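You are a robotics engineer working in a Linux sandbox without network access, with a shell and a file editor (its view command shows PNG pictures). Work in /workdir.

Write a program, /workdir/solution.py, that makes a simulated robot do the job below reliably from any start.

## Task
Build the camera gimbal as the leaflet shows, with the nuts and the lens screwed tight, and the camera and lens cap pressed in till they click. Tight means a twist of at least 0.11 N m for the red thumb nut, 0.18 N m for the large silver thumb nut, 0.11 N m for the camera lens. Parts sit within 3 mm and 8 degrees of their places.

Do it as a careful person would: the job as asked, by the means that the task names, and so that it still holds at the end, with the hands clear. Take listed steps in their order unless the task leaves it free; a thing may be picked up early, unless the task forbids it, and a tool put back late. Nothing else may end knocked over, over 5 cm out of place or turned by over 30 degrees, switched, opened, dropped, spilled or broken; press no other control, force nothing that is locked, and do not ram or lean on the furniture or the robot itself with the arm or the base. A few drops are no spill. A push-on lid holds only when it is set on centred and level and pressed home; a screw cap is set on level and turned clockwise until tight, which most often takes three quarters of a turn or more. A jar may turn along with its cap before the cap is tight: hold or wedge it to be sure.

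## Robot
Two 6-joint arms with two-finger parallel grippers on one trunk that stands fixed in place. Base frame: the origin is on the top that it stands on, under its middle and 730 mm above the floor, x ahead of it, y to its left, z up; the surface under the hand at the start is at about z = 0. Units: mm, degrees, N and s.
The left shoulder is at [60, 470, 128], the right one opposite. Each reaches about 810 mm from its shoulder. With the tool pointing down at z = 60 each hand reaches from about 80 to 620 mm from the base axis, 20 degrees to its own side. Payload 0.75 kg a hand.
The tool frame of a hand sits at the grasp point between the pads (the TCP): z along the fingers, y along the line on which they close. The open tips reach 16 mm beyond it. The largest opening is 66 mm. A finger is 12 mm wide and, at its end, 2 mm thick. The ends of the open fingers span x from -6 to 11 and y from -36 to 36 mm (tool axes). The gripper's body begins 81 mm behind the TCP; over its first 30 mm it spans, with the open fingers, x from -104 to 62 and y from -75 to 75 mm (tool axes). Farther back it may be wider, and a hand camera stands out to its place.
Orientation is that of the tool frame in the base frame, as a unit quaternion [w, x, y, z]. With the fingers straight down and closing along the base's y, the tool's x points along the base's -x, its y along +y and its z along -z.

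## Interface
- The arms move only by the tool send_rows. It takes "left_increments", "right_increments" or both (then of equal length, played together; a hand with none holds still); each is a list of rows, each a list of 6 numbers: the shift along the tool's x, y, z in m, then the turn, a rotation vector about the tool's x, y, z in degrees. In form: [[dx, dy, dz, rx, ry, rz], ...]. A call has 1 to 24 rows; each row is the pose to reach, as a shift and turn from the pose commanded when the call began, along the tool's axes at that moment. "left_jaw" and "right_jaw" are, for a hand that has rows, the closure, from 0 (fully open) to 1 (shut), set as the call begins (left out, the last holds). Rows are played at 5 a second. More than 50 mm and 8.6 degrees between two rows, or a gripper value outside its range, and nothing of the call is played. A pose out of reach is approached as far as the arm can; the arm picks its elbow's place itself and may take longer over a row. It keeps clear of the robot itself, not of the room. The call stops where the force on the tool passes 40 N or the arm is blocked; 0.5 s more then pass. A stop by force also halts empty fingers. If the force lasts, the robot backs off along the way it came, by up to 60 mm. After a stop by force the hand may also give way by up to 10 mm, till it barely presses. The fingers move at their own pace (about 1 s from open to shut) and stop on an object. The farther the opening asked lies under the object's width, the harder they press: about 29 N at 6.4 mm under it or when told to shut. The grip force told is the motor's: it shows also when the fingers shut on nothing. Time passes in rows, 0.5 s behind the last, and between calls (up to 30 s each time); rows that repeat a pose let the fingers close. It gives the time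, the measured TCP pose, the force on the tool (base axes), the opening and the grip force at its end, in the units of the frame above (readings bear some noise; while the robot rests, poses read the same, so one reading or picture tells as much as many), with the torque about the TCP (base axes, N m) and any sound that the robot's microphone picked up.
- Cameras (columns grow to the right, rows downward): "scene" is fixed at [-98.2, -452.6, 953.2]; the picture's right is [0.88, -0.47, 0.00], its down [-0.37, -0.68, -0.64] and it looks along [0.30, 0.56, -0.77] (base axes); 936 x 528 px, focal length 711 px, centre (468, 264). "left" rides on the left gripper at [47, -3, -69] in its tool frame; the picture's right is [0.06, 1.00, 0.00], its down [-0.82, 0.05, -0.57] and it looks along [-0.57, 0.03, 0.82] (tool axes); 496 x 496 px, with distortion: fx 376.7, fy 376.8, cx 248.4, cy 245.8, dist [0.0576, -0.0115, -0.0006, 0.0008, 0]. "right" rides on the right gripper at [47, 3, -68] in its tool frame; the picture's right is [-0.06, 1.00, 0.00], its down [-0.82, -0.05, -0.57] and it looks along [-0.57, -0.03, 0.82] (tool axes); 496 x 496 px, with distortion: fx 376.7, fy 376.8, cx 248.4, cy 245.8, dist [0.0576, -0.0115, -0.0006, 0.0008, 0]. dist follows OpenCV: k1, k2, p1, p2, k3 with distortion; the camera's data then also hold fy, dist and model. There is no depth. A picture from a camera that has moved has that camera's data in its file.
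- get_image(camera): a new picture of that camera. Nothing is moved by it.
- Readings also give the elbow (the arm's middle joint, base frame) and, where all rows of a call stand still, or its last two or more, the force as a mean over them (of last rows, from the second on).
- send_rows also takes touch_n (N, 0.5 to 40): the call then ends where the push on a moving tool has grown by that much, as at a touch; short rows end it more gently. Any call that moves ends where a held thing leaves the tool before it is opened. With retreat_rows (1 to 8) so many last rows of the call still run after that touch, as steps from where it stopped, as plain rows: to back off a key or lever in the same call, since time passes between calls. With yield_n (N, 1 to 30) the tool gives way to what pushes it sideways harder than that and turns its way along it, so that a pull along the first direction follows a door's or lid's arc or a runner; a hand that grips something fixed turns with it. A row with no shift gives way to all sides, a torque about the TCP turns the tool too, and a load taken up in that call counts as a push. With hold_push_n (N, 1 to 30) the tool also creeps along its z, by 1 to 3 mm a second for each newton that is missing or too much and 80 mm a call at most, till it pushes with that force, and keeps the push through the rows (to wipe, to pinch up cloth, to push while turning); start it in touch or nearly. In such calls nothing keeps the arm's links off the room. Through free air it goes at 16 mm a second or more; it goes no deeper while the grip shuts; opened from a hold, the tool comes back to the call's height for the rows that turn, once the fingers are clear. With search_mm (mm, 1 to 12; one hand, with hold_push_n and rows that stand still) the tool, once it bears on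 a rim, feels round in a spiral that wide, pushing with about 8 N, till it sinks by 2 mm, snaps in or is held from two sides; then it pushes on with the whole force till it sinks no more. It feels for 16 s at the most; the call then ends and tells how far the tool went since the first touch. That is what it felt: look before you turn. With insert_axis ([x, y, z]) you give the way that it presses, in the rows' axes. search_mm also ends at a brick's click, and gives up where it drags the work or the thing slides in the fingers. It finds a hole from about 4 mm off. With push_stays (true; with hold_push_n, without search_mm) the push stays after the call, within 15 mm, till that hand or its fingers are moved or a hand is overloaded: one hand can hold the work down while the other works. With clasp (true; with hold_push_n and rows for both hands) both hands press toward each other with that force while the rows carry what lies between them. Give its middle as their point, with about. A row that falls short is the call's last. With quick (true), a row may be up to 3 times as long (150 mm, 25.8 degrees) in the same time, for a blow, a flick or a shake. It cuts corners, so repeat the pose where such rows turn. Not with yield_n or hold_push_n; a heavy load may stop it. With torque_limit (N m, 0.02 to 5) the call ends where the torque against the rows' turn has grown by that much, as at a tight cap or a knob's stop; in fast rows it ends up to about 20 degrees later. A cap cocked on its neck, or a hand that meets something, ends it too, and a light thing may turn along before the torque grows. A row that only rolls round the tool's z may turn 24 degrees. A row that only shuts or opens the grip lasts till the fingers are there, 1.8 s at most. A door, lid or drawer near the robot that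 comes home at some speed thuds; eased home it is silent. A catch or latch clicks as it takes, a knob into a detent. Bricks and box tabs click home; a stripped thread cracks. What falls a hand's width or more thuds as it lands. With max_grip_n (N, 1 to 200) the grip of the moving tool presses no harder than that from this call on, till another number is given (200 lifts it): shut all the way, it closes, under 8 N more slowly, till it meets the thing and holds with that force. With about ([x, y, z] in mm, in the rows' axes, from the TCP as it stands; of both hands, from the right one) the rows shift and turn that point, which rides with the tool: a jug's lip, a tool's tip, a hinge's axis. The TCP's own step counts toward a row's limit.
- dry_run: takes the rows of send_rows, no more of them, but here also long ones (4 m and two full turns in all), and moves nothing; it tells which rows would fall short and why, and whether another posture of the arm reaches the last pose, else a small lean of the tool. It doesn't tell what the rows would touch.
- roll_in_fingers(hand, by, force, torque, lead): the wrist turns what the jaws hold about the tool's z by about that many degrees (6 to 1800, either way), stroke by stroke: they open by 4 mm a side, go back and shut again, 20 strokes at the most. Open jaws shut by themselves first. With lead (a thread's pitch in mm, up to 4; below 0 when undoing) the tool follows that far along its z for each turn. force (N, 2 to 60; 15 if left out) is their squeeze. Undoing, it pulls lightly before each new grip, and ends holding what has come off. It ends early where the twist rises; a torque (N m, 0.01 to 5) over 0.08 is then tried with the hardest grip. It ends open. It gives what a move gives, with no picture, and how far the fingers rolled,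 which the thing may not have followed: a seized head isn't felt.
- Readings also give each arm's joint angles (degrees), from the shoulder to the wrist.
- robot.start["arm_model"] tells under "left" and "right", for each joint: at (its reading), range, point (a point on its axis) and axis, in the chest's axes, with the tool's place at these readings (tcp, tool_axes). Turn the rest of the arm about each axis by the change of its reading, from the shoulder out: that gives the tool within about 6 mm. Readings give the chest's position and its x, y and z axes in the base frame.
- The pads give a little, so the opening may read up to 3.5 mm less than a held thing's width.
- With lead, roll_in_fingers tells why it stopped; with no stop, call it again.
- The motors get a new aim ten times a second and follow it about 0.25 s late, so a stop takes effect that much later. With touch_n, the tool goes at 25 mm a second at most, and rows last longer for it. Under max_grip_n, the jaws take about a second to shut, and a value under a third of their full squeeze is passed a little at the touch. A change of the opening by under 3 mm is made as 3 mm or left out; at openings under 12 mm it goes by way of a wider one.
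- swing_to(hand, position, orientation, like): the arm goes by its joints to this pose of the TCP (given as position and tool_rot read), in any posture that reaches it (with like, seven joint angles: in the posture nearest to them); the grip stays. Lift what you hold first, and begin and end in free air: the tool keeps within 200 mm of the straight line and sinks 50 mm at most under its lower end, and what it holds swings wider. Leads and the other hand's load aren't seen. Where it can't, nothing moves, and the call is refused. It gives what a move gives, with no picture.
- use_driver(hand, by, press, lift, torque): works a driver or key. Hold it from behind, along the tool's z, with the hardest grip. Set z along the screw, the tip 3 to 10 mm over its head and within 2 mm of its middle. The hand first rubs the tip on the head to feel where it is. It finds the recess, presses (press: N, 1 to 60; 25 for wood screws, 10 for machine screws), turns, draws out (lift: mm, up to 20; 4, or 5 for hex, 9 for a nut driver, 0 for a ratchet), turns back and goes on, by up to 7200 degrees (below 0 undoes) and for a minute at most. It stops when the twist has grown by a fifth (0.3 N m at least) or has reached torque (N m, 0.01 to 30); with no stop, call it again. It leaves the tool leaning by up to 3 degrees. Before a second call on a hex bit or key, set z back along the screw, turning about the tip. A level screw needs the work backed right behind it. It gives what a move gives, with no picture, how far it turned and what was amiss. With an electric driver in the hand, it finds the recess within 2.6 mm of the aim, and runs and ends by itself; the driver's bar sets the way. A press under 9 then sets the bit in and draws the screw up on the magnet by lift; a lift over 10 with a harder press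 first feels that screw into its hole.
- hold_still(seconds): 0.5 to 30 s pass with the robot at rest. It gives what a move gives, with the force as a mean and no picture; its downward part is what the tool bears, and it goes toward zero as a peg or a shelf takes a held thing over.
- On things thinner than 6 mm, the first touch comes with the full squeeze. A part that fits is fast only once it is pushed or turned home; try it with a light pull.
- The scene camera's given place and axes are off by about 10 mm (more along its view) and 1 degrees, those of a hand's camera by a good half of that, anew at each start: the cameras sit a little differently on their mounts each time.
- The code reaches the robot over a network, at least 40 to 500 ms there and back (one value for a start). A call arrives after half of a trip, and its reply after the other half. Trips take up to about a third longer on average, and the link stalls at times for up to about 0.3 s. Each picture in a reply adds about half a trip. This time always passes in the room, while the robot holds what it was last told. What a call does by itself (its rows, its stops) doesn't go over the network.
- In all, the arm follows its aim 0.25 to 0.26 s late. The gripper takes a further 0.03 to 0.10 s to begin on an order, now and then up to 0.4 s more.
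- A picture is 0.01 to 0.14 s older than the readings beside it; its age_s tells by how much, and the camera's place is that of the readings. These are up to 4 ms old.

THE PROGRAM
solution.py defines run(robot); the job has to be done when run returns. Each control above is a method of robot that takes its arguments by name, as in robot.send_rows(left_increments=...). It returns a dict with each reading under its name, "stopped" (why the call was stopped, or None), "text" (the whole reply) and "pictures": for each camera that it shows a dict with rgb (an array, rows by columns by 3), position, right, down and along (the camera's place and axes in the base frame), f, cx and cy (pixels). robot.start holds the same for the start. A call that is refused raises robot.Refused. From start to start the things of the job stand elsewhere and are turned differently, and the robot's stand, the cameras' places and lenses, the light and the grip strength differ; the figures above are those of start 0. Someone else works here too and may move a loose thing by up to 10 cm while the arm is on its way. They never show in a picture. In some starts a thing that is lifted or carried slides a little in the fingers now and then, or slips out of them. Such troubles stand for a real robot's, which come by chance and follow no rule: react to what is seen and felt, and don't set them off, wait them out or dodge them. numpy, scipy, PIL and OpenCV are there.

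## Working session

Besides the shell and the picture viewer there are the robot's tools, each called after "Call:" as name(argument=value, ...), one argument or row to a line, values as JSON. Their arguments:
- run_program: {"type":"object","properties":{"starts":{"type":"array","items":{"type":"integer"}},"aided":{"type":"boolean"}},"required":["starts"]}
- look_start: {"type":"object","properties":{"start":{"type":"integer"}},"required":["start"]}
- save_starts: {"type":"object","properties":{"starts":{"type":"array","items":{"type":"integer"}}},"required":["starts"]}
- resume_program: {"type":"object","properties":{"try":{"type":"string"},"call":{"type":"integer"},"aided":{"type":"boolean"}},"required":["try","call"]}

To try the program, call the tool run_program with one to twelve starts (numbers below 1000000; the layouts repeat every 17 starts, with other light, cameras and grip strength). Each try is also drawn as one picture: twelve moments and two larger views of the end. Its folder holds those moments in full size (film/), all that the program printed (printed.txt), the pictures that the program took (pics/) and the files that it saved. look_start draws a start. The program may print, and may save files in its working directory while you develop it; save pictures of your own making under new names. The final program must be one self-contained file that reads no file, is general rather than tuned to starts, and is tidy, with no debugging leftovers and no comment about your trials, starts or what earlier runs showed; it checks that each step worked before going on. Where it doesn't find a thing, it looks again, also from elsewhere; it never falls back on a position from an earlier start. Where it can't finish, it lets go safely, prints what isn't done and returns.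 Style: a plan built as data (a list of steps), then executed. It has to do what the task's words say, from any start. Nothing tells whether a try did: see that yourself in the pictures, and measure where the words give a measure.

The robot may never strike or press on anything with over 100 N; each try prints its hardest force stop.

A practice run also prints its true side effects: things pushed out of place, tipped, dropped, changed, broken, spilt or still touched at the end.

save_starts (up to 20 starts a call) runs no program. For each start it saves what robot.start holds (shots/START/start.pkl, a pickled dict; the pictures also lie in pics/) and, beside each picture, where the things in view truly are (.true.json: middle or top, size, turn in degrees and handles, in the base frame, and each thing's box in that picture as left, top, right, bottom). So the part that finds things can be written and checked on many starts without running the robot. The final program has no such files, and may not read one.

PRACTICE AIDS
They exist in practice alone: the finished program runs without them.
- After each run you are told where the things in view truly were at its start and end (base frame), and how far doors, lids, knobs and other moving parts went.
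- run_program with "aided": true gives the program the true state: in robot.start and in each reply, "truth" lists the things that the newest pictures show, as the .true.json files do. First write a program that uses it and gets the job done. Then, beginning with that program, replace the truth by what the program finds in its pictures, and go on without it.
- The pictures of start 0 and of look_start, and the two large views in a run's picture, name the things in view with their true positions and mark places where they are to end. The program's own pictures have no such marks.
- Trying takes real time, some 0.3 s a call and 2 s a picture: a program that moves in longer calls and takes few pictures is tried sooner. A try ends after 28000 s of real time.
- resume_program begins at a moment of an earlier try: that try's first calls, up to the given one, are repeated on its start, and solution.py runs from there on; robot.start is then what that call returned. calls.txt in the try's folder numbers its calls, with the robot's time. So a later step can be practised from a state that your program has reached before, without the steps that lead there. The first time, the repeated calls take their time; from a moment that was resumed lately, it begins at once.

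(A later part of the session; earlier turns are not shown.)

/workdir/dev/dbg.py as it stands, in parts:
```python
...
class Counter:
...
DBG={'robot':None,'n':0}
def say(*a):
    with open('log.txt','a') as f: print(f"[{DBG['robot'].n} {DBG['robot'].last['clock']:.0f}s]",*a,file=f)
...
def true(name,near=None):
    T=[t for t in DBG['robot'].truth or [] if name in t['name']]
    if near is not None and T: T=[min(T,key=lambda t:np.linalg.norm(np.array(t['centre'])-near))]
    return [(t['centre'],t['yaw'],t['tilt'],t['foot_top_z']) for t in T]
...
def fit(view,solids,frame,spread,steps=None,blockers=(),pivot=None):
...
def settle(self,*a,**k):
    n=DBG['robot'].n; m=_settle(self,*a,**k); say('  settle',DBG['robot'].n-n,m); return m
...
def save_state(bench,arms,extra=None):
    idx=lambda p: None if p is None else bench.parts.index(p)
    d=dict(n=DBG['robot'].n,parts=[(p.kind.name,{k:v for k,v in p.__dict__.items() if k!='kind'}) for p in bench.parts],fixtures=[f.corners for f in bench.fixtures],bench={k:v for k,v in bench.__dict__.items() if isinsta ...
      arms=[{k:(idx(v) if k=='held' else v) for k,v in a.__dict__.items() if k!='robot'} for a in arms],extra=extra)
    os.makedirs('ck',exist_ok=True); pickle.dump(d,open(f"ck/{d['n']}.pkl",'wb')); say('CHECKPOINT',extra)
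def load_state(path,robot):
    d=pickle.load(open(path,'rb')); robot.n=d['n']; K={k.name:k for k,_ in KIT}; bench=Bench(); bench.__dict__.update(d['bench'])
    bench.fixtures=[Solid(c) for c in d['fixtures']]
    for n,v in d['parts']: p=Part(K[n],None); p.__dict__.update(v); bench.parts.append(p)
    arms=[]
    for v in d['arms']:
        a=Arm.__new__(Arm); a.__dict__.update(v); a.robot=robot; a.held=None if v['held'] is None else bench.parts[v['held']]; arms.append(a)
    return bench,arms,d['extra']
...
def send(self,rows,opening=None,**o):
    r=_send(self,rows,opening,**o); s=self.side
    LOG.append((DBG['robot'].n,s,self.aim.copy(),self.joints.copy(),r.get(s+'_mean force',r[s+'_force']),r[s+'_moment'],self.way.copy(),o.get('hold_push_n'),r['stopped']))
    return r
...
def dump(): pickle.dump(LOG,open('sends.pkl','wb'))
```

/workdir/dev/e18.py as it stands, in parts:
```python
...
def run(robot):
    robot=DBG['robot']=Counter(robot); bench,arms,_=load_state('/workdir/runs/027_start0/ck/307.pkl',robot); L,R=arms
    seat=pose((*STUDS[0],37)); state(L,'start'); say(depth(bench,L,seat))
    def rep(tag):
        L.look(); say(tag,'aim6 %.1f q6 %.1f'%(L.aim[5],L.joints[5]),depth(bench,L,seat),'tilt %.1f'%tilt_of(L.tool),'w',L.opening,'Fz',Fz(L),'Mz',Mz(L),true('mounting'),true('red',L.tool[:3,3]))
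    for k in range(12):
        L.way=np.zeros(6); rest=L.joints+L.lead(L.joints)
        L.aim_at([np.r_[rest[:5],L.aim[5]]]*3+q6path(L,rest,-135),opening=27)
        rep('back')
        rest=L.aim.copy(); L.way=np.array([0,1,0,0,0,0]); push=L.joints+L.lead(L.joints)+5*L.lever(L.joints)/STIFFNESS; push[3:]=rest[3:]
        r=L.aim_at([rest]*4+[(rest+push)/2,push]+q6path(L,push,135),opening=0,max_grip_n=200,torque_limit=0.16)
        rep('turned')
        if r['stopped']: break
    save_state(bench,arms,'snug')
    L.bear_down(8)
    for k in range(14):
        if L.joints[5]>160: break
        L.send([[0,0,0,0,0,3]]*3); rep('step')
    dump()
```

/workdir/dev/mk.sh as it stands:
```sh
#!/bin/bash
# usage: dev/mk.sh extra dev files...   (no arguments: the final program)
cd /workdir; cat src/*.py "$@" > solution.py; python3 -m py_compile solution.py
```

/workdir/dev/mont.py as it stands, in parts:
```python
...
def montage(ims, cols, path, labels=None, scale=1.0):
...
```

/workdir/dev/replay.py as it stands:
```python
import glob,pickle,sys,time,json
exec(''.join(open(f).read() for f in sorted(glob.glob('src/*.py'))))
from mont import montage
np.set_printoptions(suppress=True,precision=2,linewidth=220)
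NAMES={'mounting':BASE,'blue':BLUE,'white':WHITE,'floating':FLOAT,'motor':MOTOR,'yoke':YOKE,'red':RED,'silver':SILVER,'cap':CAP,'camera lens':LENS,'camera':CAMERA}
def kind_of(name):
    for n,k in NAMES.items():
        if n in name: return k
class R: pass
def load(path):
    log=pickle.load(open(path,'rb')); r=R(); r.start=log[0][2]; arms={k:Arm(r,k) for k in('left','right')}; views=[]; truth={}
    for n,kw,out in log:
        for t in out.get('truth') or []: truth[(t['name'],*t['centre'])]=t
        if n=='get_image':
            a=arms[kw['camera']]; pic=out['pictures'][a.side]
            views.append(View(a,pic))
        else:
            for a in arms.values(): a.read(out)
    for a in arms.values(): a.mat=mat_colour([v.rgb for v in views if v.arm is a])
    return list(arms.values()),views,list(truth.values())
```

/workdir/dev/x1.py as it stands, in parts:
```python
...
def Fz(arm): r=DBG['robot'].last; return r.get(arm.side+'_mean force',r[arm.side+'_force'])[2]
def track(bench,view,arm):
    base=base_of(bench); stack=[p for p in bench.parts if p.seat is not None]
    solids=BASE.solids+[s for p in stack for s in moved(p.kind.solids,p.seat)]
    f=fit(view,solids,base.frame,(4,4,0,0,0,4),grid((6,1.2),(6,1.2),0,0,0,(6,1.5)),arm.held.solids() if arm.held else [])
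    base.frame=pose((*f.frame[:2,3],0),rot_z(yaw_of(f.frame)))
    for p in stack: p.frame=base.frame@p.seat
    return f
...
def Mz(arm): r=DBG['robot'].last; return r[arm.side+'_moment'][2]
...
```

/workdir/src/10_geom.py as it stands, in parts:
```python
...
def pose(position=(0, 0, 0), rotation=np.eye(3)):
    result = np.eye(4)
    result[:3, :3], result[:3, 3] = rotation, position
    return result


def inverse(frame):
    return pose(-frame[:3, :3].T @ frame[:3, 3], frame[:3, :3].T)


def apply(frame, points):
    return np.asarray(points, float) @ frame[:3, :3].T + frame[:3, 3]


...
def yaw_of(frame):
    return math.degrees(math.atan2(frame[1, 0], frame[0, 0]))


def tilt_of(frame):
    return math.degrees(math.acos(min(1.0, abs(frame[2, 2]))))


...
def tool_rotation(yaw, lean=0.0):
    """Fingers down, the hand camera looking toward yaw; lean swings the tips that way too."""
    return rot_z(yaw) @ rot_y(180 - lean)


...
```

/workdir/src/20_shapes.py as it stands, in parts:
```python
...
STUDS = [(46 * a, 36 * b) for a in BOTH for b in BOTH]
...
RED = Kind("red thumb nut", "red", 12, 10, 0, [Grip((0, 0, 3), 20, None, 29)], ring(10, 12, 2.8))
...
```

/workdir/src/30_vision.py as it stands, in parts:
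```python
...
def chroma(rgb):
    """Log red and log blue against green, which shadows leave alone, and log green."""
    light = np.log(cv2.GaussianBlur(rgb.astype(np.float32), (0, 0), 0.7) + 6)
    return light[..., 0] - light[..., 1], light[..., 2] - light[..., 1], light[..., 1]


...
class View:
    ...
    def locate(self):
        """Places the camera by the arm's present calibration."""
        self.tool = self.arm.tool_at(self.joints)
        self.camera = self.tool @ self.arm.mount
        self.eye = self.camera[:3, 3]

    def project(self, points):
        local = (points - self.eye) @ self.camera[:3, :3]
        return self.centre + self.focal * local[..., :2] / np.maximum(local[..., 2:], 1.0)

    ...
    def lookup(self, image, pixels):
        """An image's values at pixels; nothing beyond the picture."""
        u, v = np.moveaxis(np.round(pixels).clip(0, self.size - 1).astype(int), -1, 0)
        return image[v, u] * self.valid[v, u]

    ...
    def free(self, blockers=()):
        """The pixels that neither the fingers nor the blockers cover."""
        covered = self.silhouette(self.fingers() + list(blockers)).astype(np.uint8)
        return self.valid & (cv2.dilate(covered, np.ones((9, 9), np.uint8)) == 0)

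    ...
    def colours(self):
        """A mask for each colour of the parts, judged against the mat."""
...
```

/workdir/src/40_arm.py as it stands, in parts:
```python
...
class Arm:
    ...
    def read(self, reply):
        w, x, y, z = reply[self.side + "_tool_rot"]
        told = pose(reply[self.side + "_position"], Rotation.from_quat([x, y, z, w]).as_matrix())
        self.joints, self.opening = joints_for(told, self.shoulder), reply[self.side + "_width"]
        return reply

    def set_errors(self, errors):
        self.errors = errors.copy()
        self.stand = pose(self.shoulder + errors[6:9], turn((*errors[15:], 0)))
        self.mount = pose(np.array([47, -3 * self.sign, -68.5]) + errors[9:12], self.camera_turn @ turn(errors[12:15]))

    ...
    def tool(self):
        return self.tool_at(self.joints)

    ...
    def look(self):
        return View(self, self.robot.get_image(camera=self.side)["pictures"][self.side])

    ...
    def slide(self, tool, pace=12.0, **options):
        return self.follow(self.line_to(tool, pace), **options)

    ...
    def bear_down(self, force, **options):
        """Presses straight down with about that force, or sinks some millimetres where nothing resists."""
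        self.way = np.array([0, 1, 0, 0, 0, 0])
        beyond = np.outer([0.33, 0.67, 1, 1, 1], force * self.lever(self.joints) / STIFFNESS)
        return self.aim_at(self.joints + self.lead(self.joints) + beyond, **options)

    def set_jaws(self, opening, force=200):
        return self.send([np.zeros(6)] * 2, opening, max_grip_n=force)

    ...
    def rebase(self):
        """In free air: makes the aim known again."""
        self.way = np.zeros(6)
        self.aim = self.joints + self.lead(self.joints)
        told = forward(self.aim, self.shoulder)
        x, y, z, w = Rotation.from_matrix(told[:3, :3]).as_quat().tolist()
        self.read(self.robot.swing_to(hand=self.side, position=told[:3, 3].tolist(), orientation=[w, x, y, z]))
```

View /workdir/view/a.png

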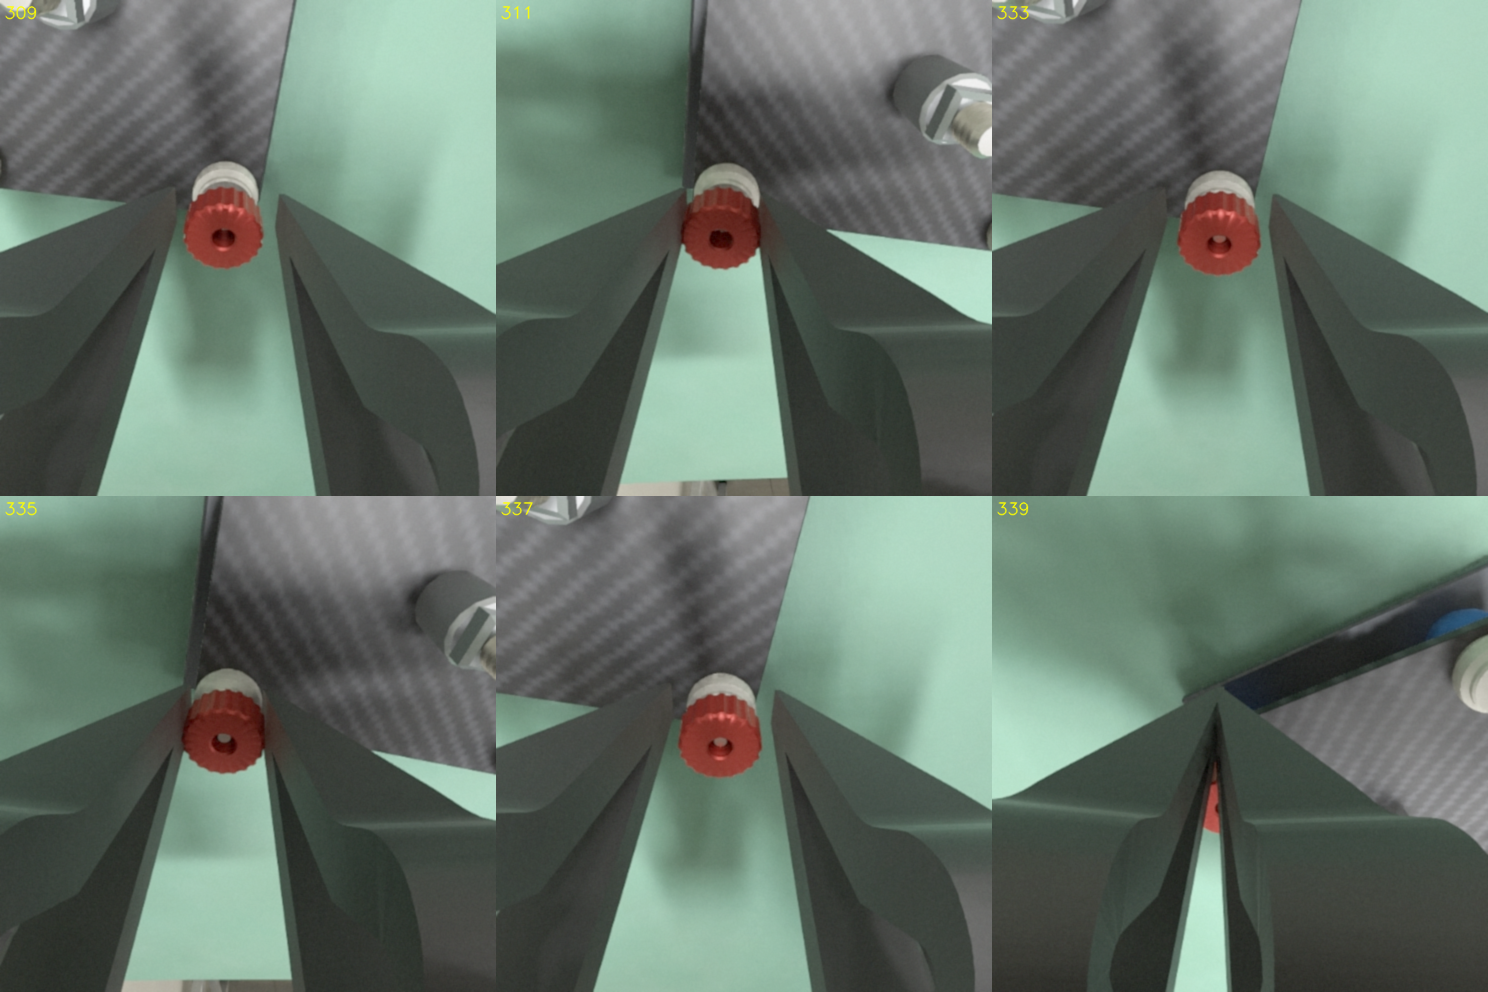

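```bash
cd /workdir; cat > dev/e19.py <<'EOF'
exec(open('/workdir/dev/e18.py').read().split('def run')[0])
def run(robot):
    robot=DBG['robot']=Counter(robot); bench,arms,_=load_state('/workdir/runs/027_start0/ck/307.pkl',robot); L,R=arms; robot.n=337
    L.read(robot.start); nut=L.held; L.held=None; L.rebase()
    seat=pose((*STUDS[0],38)); nut.seat=seat
    def rep(tag,look=True):
        if look: v=L.look()
        say(tag,'aim6 %.1f lag %.1f'%(L.aim[5],L.aim[5]-L.joints[5]),L.tool[:3,3],'tilt %.1f'%tilt_of(L.tool),'w',L.opening,'Fz',Fz(L),'Mz',Mz(L),true('mounting')[0][:2],true('red',L.tool[:3,3])[0][:2],*(['in hand',apply(inverse(v.tool),fit(v,RED.solids,v.tool@L.hold,(2,2,0,0,0,0)).frame[:3,3])] if L.held else []))
    v=L.look(); track(bench,v,L); f=fit(v,RED.solids,nut.frame,(2,2,0,0,0,0)); 
    X=float(open('/workdir/dev/par.txt').read().split()[0])
    T=pose(f.frame[:3,3]+[0,0,1.5+16.1],tool_rotation(yaw_of(L.tool)+180))@pose((-X,0,0))
    L.slide(T); L.settle(T); rep('centred'); L.held=nut; L.hold=inverse(L.tool)@f.frame; save_state(bench,arms,'before tight')
    L.set_jaws(0); rep('shut'); L.bear_down(6); rep('push')
    L.send([[0,0,0,0,0,a] for a in (20,40,60,60)]); rep('60')
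    for k in range(22):
        r=L.send([[0,0,0,0,0,5]]*3); rep('step')
        if r['stopped']: break
    dump()
EOF
echo 0.8 > dev/par.txt; dev/mk.sh dev/dbg.py dev/x1.py dev/e19.py
```

```text
(no output)
```

Call:
resume_program(
  try="031_start0",
  call=337,
  aided=true,
)

```text
start 0: the program ran to its end; ended at 666 s after 57 calls; force stops 0; side effects: gb nut0 is still touched; picture: runs/032_start0/film.png
truly, at the start (base frame, mm): gimbal mounting plate middle [267.0, 248.0, 24.0], turned 96.0 degrees; tall blue damper middle [299.0, 5.0, 8.0], turned 125.0 degrees; short white damper middle [357.0, 322.0, 6.0], turned 93.0 degrees; tall blue damper middle [224.0, -6.0, 8.0], turned -95.0 degrees; short white damper middle [136.0, 360.0, 6.0], turned -109.0 degrees; tall blue damper middle [351.0, -31.0, 8.0], turned 71.0 degrees; short white damper middle [375.0, 134.0, 6.0], turned 172.0 degrees; tall blue damper middle [431.0, 83.0, 8.0], turned 125.0 degrees; short white damper middle [343.0, 415.0, 6.0], turned 126.0 degrees; floating plate middle [462.0, 280.0, 20.0], turned -90.0 degrees; pan motor middle [479.0, 11.0, 10.0], turned -144.0 degrees; gimbal yoke middle [360.0, -121.0, 33.0], turned 138.0 degrees; red thumb nut middle [300.0, 379.0, 6.0], turned 64.0 degrees; red thumb nut middle [400.0, 28.0, 6.0], turned -59.0 degrees; red thumb nut middle [405.0, -35.0, 6.0], turned 101.0 degrees; red thumb nut middle [468.0, 411.0, 6.0], turned -3.0 degrees
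truly, at the end (base frame, mm): gimbal mounting plate middle [178.0, 200.0, 24.0], turned 26.0 degrees; short white damper middle [235.0, 188.0, 32.0], turned 23.0 degrees; tall blue damper middle [203.0, 252.0, 14.0], turned -135.0 degrees; short white damper middle [121.0, 212.0, 32.0], turned -165.0 degrees; tall blue damper middle [153.0, 148.0, 14.0], turned 37.0 degrees; short white damper middle [153.0, 148.0, 32.0], turned 107.0 degrees; tall blue damper middle [121.0, 213.0, 14.0], turned 58.0 degrees; short white damper middle [204.0, 253.0, 32.0], turned -5.0 degrees; floating plate middle [178.0, 200.0, 42.0], turned -154.0 degrees; pan motor middle [479.0, 11.0, 10.0], turned -144.0 degrees; gimbal yoke middle [360.0, -121.0, 33.0], turned 138.0 degrees; red thumb nut middle [204.0, 253.0, 44.0], turned 55.0 degrees; red thumb nut middle [400.0, 28.0, 6.0], turned -59.0 degrees; red thumb nut middle [405.0, -35.0, 6.0], turned 101.0 degrees; red thumb nut middle [468.0, 411.0, 6.0], turned -3.0 degrees; large silver thumb nut middle [63.0, -73.0, 7.0], turned -72.0 degrees
```

```bash
cd /workdir; cat runs/032_start0/log.txt | grep -v 'fit rep' | sed 's/, 24.0\]//; s/, 0, \[0.0, 47.0\]//; s/\.0,/,/g'
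```

```text
[339 610s]   fit track q 0.60 n 213 at [223.9  197.77   0.  ] moved [-3.47  4.52  0.  ] [ 0.   -0.   -3.41]
[339 610s]   fit run q 0.68 n 87 at [203.8  251.73  38.  ] moved [ 0.1  -0.84 -0.  ] [-0.  0.  0.]
[343 617s]   settle 3 [-0.01 -0.07  0.3 ]
[344 617s] centred aim6 -135.7 lag -0.3 [203.89 252.45  55.91] tilt 0.2 w 26.6 Fz -1.0 Mz 0.01 ([224, 198, 72.0) ([204, 252, 44.0], -174.0)
[344 617s] CHECKPOINT before tight
[346 619s] shut aim6 -135.7 lag -0.3 [203.99 252.45  56.01] tilt 0.2 w 18.5 Fz -0.13 Mz -0.01 ([224, 198, 72.0) ([204, 253, 44.0], -174.0) in hand [ 0.66  0.23 17.91]
[348 621s] push aim6 -135.4 lag 0.2 [203.99 252.45  55.91] tilt 0.2 w 18.5 Fz 8.49 Mz -0.01 ([224, 198, 72.0) ([204, 253, 44.0], -174.0) in hand [ 0.64  0.23 17.91]
[350 623s] 60 aim6 -75.4 lag 0.8 [204.09 252.35  55.81] tilt 0.3 w 18.5 Fz 5.8 Mz 0.13 ([224, 198, 72.0) ([204, 253, 44.0], 127.0) in hand [ 0.41  0.05 17.91]
[352 625s] step aim6 -70.4 lag 1.0 [204.08 252.35  55.81] tilt 0.3 w 18.5 Fz 9.29 Mz 0.16 ([224, 198, 72.0) ([204, 253, 44.0], 122.0) in hand [ 0.39  0.06 17.91]
[354 627s] step aim6 -65.4 lag 1.0 [203.98 252.35  55.8 ] tilt 0.2 w 18.5 Fz 9.05 Mz 0.18 ([224, 198, 72.0) ([204, 253, 44.0], 118.0) in hand [ 0.31  0.05 17.91]
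[356 629s] step aim6 -60.4 lag 1.1 [203.98 252.36  55.8 ] tilt 0.1 w 18.5 Fz 9.0 Mz 0.17 ([223, 197, 71.0) ([204, 253, 44.0], 113.0) in hand [ 0.3   0.03 17.91]
[358 631s] step aim6 -55.4 lag 0.2 [203.88 252.16  55.7 ] tilt 0.2 w 18.5 Fz 8.85 Mz 0.12 ([219, 196, 67.0) ([204, 252, 44.0], 108.0) in hand [ 0.28  0.01 17.91]
[360 633s] step aim6 -50.4 lag 0.9 [203.88 252.15  55.6 ] tilt 0.3 w 18.5 Fz 11.6 Mz 0.23 ([218, 196, 66.0) ([204, 252, 44.0], 105.0) in hand [ 0.2   0.04 17.91]
[362 635s] step aim6 -45.4 lag 0.7 [203.68 252.05  55.6 ] tilt 0.2 w 18.5 Fz 5.26 Mz 0.1 ([214, 195, 62.0) ([204, 252, 44.0], 100.0) in hand [ 0.14  0.06 17.91]
[364 637s] step aim6 -40.4 lag 0.6 [203.48 252.06  55.5 ] tilt 0.2 w 18.5 Fz 5.71 Mz 0.06 ([209, 194, 57.0) ([204, 252, 44.0], 95.0) in hand [ 0.13  0.05 17.91]
[366 638s] step aim6 -35.4 lag 0.8 [203.48 252.16  55.49] tilt 0.2 w 18.5 Fz 8.16 Mz 0.23 ([206, 194, 55.0) ([203, 252, 44.0], 90.0) in hand [ 0.11  0.07 17.91]
[368 640s] step aim6 -30.4 lag 1.5 [203.18 251.95  55.49] tilt 0.2 w 18.5 Fz 6.17 Mz 0.27 ([203, 194, 51.0) ([203, 252, 44.0], 86.0) in hand [ 0.1   0.04 17.91]
[370 642s] step aim6 -25.4 lag 0.6 [203.18 252.06  55.49] tilt 0.2 w 18.5 Fz 6.81 Mz 0.13 ([198, 194, 47.0) ([203, 252, 44.0], 81.0) in hand [ 0.11  0.06 17.91]
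[372 644s] step aim6 -20.4 lag 1.3 [203.08 251.96  55.49] tilt 0.1 w 18.5 Fz 6.28 Mz 0.2 ([195, 194, 43.0) ([203, 252, 44.0], 77.0) in hand [ 0.09  0.04 17.91]
[374 646s] step aim6 -15.4 lag 0.4 [203.08 251.96  55.39] tilt 0.2 w 18.5 Fz 7.84 Mz 0.11 ([190, 195, 39.0) ([203, 252, 44.0], 72.0) in hand [-0.03  0.01 17.91]
[376 648s] step aim6 -10.4 lag 1.2 [202.98 251.85  55.29] tilt 0.2 w 18.5 Fz 5.8 Mz 0.19 ([186, 196, 35.0) ([203, 252, 44.0], 68.0) in hand [-0.02  0.05 17.91]
[378 650s] step aim6 -5.4 lag 1.3 [203.18 251.76  55.19] tilt 0.2 w 18.9 Fz 8.75 Mz 0.19 ([184, 197, 33.0) ([203, 252, 44.0], 65.0) in hand [ 0.04  0.06 17.91]
[380 652s] step aim6 -0.4 lag 1.5 [203.18 251.85  55.2 ] tilt 0.3 w 18.9 Fz 6.08 Mz 0.17 ([181, 198, 30.0) ([203, 252, 44.0], 61.0) in hand [ 0.05  0.09 17.91]
[382 654s] step aim6 4.6 lag 0.6 [203.18 251.96  54.99] tilt 0.1 w 18.9 Fz 5.4 Mz 0.17 ([179, 199, 28.0) ([203, 252, 44.0], 59.0) in hand [-0.04  0.09 17.91]
[384 656s] step aim6 9.6 lag 0.6 [203.29 252.26  55.  ] tilt 0.1 w 18.9 Fz 3.9 Mz 0.12 ([178, 200, 26.0) ([203, 253, 44.0], 57.0) in hand [-0.31  0.08 17.91]
[386 658s] step aim6 14.6 lag 0.5 [203.28 252.36  54.99] tilt 0.1 w 18.5 Fz 3.91 Mz 0.06 ([178, 200, 26.0) ([203, 253, 44.0], 57.0) in hand [-0.42  0.01 17.91]
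[388 660s] step aim6 19.6 lag 0.0 [203.28 252.37  54.79] tilt 0.0 w 18.5 Fz 3.74 Mz 0.09 ([178, 200, 26.0) ([203, 253, 44.0], 57.0) in hand [-0.54  0.01 17.91]
[390 662s] step aim6 24.6 lag 0.8 [203.29 252.57  54.69] tilt 0.1 w 18.5 Fz 4.44 Mz 0.19 ([178, 200, 26.0) ([203, 253, 44.0], 57.0) in hand [-0.81  0.03 17.91]
[392 664s] step aim6 29.6 lag 1.2 [203.49 253.07  54.4 ] tilt 0.3 w 18.5 Fz 5.58 Mz 0.24 ([178, 200, 26.0) ([203, 253, 44.0], 56.0) in hand [ 1.83  0.64 17.9 ]
[394 666s] step aim6 34.6 lag 0.5 [203.5  253.79  54.49] tilt 0.4 w 18.5 Fz 5.68 Mz 0.22 ([178, 200, 26.0) ([204, 253, 44.0], 55.0) in hand [ 1.09  0.45 17.9 ]
```

```bash
cd /workdir
cat dev/t20.py; cat dev/t18.py; cat dev/mont.py; ls -la runs/012_start0/log.pkl; head -c 1500 shots/0/pics/000_scene.true.json
```

```text
exec(open('dev/replay.py').read())
arms,views,truth=load('runs/012_start0/log.pkl'); D=pickle.load(open('dev/obs0.pkl','rb')); TT=pickle.load(open('runs/015_start0/touch.pkl','rb'))
for a in arms:
    O=[o for o in D['obs'] if o[0]==a.side]
    def res(p):
        a.set_errors(p); r=[]
        for _,q,u,P,_ in O:
            l=apply(inverse(a.tool_at(q)@a.mount),P); r+=list((l[:2]/l[2]-u)*377)
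        l=apply(inverse(a.mount),finger_corners()); r+=list(((l[...,:2]/l[...,2:]-D['tips'][a.side])*377).ravel())
        return np.r_[r,p/ERROR_SIZES*.3,[3*(apply(a.tool_at(q),TIPS)[2]+.1) for s,q in TT if s==a.side]]
    R=least_squares(res,np.zeros(17),loss='soft_l1',f_scale=.6); print(R.x.round(2).tolist(),np.std(R.fun[:2*len(O)]),R.fun[2*len(O)+24+17:]/3)
exec(open('dev/replay.py').read())
cv2.setNumThreads(1)
for s in sys.argv[1:]:
    arms,views,truth=load(f'runs/012_start{s}/log.pkl')
    tips=[finger_pixels([v for v in views if v.arm is a]) for a in arms]
    for v in views: v.locate()
    ROUND=[BLUE,WHITE,RED,MOTOR]
    seen=[x for v in views for x in sightings(v,ROUND,10)]
    calibrate(arms,views,seen,tips,np.geomspace(30,1,14))
    out=[]
    for v in views:
        for t in truth:
            k=kind_of(t['name'])
            if k not in ROUND: continue
            p=Part(k,pose((*t['centre'][:2],0)))
            if not v.lookup(v.free(),v.project(p.middle)) or np.linalg.norm(p.middle-v.eye)>420: continue
            f=fit(v,k.solids,p.frame,(9,9,0,0,0,0),grid((4,1),(4,1),0,0,0,0)); p.frame=f.frame
            if f.quality>.6 and looks_right(v,p,v.free()):
                out.append((v.arm.side,v.joints,(v.project(p.middle)-v.centre)/v.focal,np.r_[t['centre'][:2],k.height/2],k.name))
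        v.forget()
    pickle.dump(dict(obs=out,tips={a.side:(t-[v for v in views if v.arm is a][0].centre)/[v for v in views if v.arm is a][0].focal for a,t in zip(arms,tips)},turn={a.side:a.camera_turn for a in arms},sh={a.side:a.shoulder for a in arms},err={a.side:a.errors for a in arms}),open(f'dev/obs{s}.pkl','wb')); print(s,len(out))
import cv2, numpy as np
def montage(ims, cols, path, labels=None, scale=1.0):
    h=max(i.shape[0] for i in ims); w=max(i.shape[1] for i in ims)
    out=np.zeros((h*((len(ims)+cols-1)//cols), w*cols,3),np.uint8)
    for k,im in enumerate(ims):
        im=im.copy()
        if labels: cv2.putText(im,str(labels[k]),(4,18),0,0.55,(0,255,255),1,cv2.LINE_AA)
        out[(k//cols)*h:(k//cols)*h+im.shape[0],(k%cols)*w:(k%cols)*w+im.shape[1]]=im
    if scale!=1: out=cv2.resize(out,None,fx=scale,fy=scale,interpolation=cv2.INTER_AREA if scale<1 else cv2.INTER_CUBIC)
    cv2.imwrite(path,out)
-rw-r--r-- 1 agent agent 25530727 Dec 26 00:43 runs/012_start0/log.pkl
{"time_s": 0.0, "things": [{"name": "gimbal mounting plate", "centre": [267.0, 248.0, 24.0], "size": [124.0, 100.0, 47.0], "yaw": 96.0, "tilt": 0, "foot_top_z": [0.0, 47.0], "box": [425, 212, 513, 291]}, {"name": "tall blue damper", "centre": [299.0, 5.0, 8.0], "size": [18.0, 18.0, 16.0], "yaw": 125.0, "tilt": 0, "foot_top_z": [0.0, 16.0], "box": [554, 344, 566, 358]}, {"name": "short white damper", "centre": [357.0, 322.0, 6.0], "size": [18.0, 18.0, 12.0], "yaw": 93.0, "tilt": 0, "foot_top_z": [0.0, 12.0], "box": [488, 203, 498, 214]}, {"name": "tall blue damper", "centre": [224.0, -6.0, 8.0], "size": [18.0, 18.0, 16.0], "yaw": -95.0, "tilt": 0, "foot_top_z": [0.0, 16.0], "box": [515, 369, 528, 384]}, {"name": "short white damper", "centre": [136.0, 360.0, 6.0], "size": [18.0, 18.0, 12.0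], "yaw": -109.0, "tilt": 0, "foot_top_z": [0.0, 12.0], "box": [367, 232, 378, 243]}, {"name": "tall blue damper", "centre": [351.0, -31.0, 8.0], "size": [18.0, 18.0, 16.0], "yaw": 71.0, "tilt": 0, "foot_top_z": [0.0, 16.0], "box": [595, 348, 608, 362]}, {"name": "short white damper", "centre": [375.0, 134.0, 6.0], "size": [18.0, 18.0, 12.0], "yaw": 172.0, "tilt": 0, "foot_top_z": [0.0, 12.0], "box": [551, 270, 562, 281]}, {"name": "tall blue damper", "centre": [431.0, 83.0, 8.0], "size": [18.0, 18.0, 16.0], "yaw": 125.0, "tilt": 0, "foot_top_z": [0.0, 16.0], "box": [596, 277, 608, 290]}, {"name": "short white damper", "centre": [343.0, 415.0, 6.0], "size": [18.0, 18.0, 12.0], "yaw": 126.0, "
```

```bash
cd /workdir; cat > dev/t23.py <<'EOF'
exec(open('dev/replay.py').read())
cv2.setNumThreads(1)
for s in sys.argv[1:]:
    arms,views,truth=load(f'runs/012_start{s}/log.pkl'); D=pickle.load(open(f'dev/obs{s}.pkl','rb'))
    for a in arms: a.set_errors(D['err'][a.side])
    for v in views: v.locate()
    # top-down mosaic of mat share
    xs,ys=np.meshgrid(np.arange(-20,700,2.),np.arange(700,-600,-2.),indexing='ij'); P=np.dstack([xs,ys,0*xs])
    col=[]
    for v in views:
        u=v.project(P); ok=v.lookup(v.free(),u)&(np.linalg.norm(P-v.eye,axis=2)<2.2*v.eye[2])
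        c=v.rgb[tuple(np.moveaxis(np.round(u).clip(0,495).astype(int),-1,0)[::-1])]*(np.array([100,140,118])/v.arm.mat); c[~ok]=np.nan; col.append(c.astype(np.float16))
    col=np.array(col); im=np.nan_to_num(np.nanmedian(col.astype(np.float32),axis=0)); n=(~np.isnan(col[...,0])).sum(0)
    im=(255*(im/255).clip(0,1)**.7).astype(np.uint8)[::-1,:,::-1]
    cv2.imwrite(f'view/top{s}.png',im); print(s,len(views))
EOF
python3 dev/t23.py 0 1 2 3 4 5 6 7 8 2>/dev/null; python3 - <<'EOF'
import sys; sys.path.insert(0,'dev')
import cv2
from mont import montage
montage([cv2.imread(f'view/top{s}.png') for s in range(9)],3,'view/a.png',list(range(9)))
EOF
```

```text
[ WARN:0@0.009] global loadsave.cpp:275 findDecoder imread_('view/top0.png'): can't open/read file: check file path/integrity
[ WARN:0@0.009] global loadsave.cpp:275 findDecoder imread_('view/top1.png'): can't open/read file: check file path/integrity
[ WARN:0@0.009] global loadsave.cpp:275 findDecoder imread_('view/top2.png'): can't open/read file: check file path/integrity
[ WARN:0@0.009] global loadsave.cpp:275 findDecoder imread_('view/top3.png'): can't open/read file: check file path/integrity
[ WARN:0@0.009] global loadsave.cpp:275 findDecoder imread_('view/top4.png'): can't open/read file: check file path/integrity
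[ WARN:0@0.009] global loadsave.cpp:275 findDecoder imread_('view/top5.png'): can't open/read file: check file path/integrity
[ WARN:0@0.009] global loadsave.cpp:275 findDecoder imread_('view/top6.png'): can't open/read file: check file path/integrity
[ WARN:0@0.009] global loadsave.cpp:275 findDecoder imread_('view/top7.png'): can't open/read file: check file path/integrity
[ WARN:0@0.009] global loadsave.cpp:275 findDecoder imread_('view/top8.png'): can't open/read file: check file path/integrity
Traceback (most recent call last):
  File "<stdin>", line 4, in <module>
  File "/workdir/dev/mont.py", line 3, in montage
    h=max(i.shape[0] for i in ims); w=max(i.shape[1] for i in ims)
  File "/workdir/dev/mont.py", line 3, in <genexpr>
    h=max(i.shape[0] for i in ims); w=max(i.shape[1] for i in ims)
          ^^^^^^^
AttributeError: 'NoneType' object has no attribute 'shape'
```

View /workdir/view/a.png

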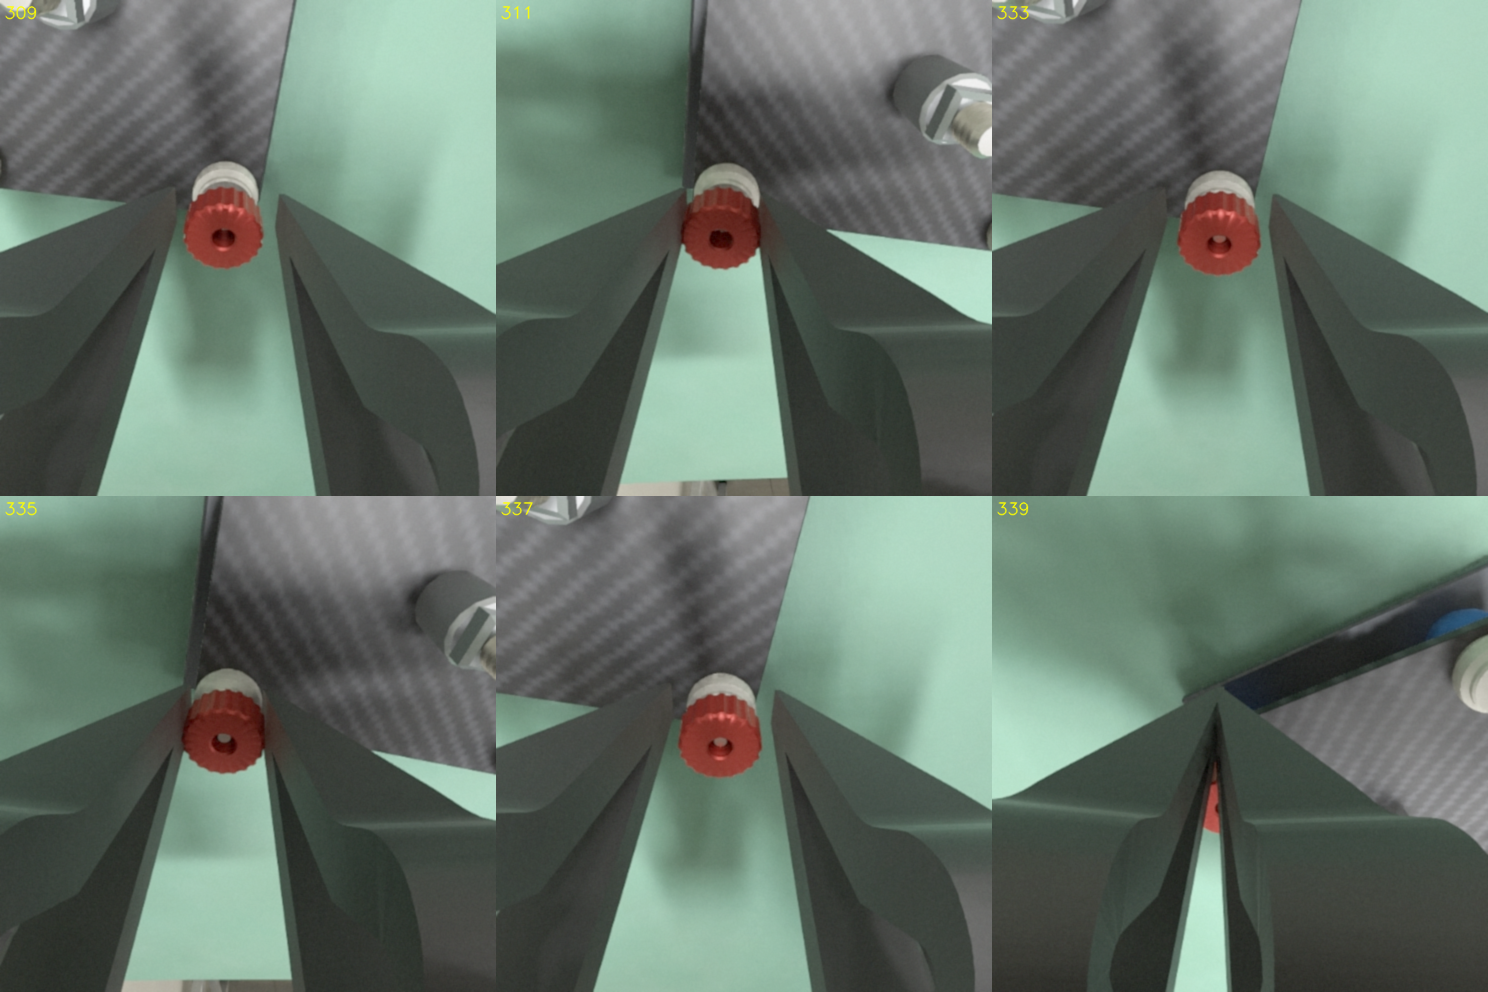

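```bash
cd /workdir; sed -i "s/a.set_errors(D\['err'\]\[a.side\])/a.set_errors(np.r_[D['err'][a.side],0,0][:17])/" dev/t23.py; python3 dev/t23.py 0 1 2 3 4 5 6 7 8 2>&1 | grep -v -i 'nan' | tail -3; python3 - <<'EOF'
import sys; sys.path.insert(0,'dev')
import cv2
from mont import montage
montage([cv2.imread(f'view/top{s}.png') for s in range(9)],3,'view/a.png',list(range(9)))
EOF
```

```text
6 30
7 30
8 30
```

View /workdir/view/a.png

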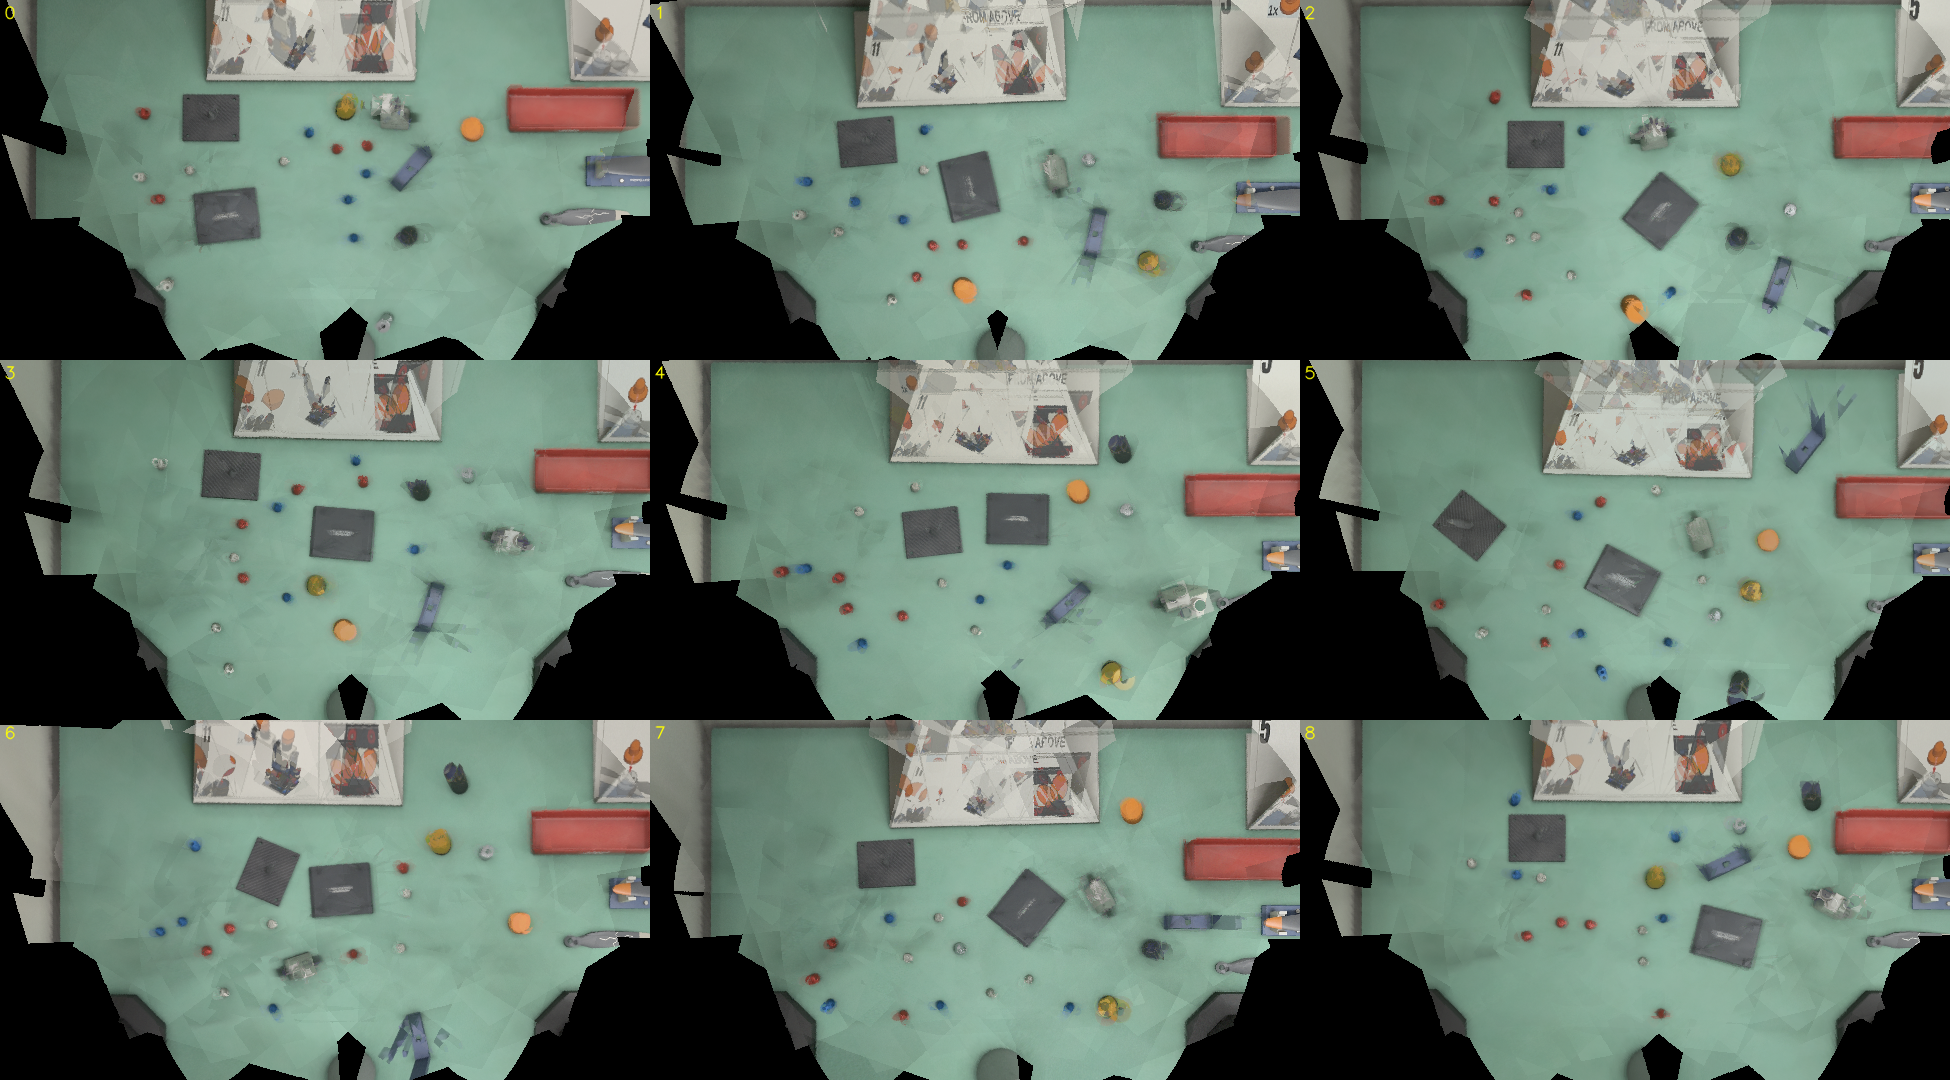

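```bash
cd /workdir; cat > dev/t24.py <<'EOF'
exec(open('dev/replay.py').read())
cv2.setNumThreads(1)
ims=[]
for s,places in ((0,[(228,-116),(63,-73),(360,-121),(462,-90)]),(1,[(300,-330)]),(5,[(50,-175)]),(8,[(545,-322)])):
    arms,views,truth=load(f'runs/012_start{s}/log.pkl'); D=pickle.load(open(f'dev/obs{s}.pkl','rb'))
    for a in arms: a.set_errors(np.r_[D['err'][a.side],0,0][:17])
    for v in views: v.locate()
    print(s,[a.mat for a in arms],[int(np.median(v.rgb[...,1][v.colours['mat']&v.free()])) for v in views])
    for xy in places:
        P=np.r_[xy,12]; V=sorted([v for v in views if v.lookup(v.free(),v.project(P))],key=lambda v:np.linalg.norm(v.eye-P))[:6]; row=[[],[]]
        for v in V+[V[-1]]*(6-len(V)):
            u=v.project(P); w=int(55*377/np.linalg.norm(v.eye-P)*(1 if xy[0] in(360,462) else .55))
            r,b,g=chroma(v.rgb); m=np.log(v.arm.mat+6); c=v.colours
            lab=(c['mat'][...,None]*[60,120,60]+c['blue'][...,None]*[255,0,0]+c['red'][...,None]*[0,0,255]+c['yellow'][...,None]*[0,255,255]+c['grey'][...,None]*[200,200,200]).clip(0,255).astype(np.uint8)
            lab[(g-m[1]<-.8)&c['mat']]=0
            for k,im in enumerate(((255*(v.rgb[...,::-1]/255.)**.7).astype(np.uint8),lab)): row[k].append(cv2.resize(cv2.getRectSubPix(np.ascontiguousarray(im),(2*w,2*w),tuple(map(float,u))),(150,150),interpolation=cv2.INTER_CUBIC))
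        ims+=row[0]+row[1]
montage(ims,12,'view/a.png')
EOF
python3 dev/t24.py
```

```text
0 [array([ 99., 138., 117.]), array([105., 144., 120.])] [91, 99, 116, 143, 134, 141, 144, 141, 132, 102, 150, 147, 149, 132, 110, 139, 143, 139, 137, 140, 149, 140, 132, 140, 143, 141, 141, 147, 134, 130]
1 [array([113., 160., 143.]), array([107., 149., 134.])] [128, 137, 146, 159, 166, 179, 180, 153, 134, 120, 171, 155, 159, 156, 123, 142, 136, 142, 144, 142, 166, 134, 141, 153, 151, 128, 141, 164, 166, 140]
5 [array([138., 170., 136.]), array([144., 178., 142.])] [135, 167, 161, 173, 172, 164, 197, 151, 142, 137, 190, 163, 178, 161, 134, 164, 153, 172, 174, 179, 171, 163, 160, 173, 188, 174, 193, 168, 184, 171]
8 [array([111., 150., 124.]), array([114., 153., 126.])] [115, 120, 148, 145, 159, 162, 158, 133, 138, 118, 158, 161, 144, 141, 125, 136, 138, 149, 149, 142, 155, 146, 159, 162, 152, 162, 162, 162, 136, 144]
```

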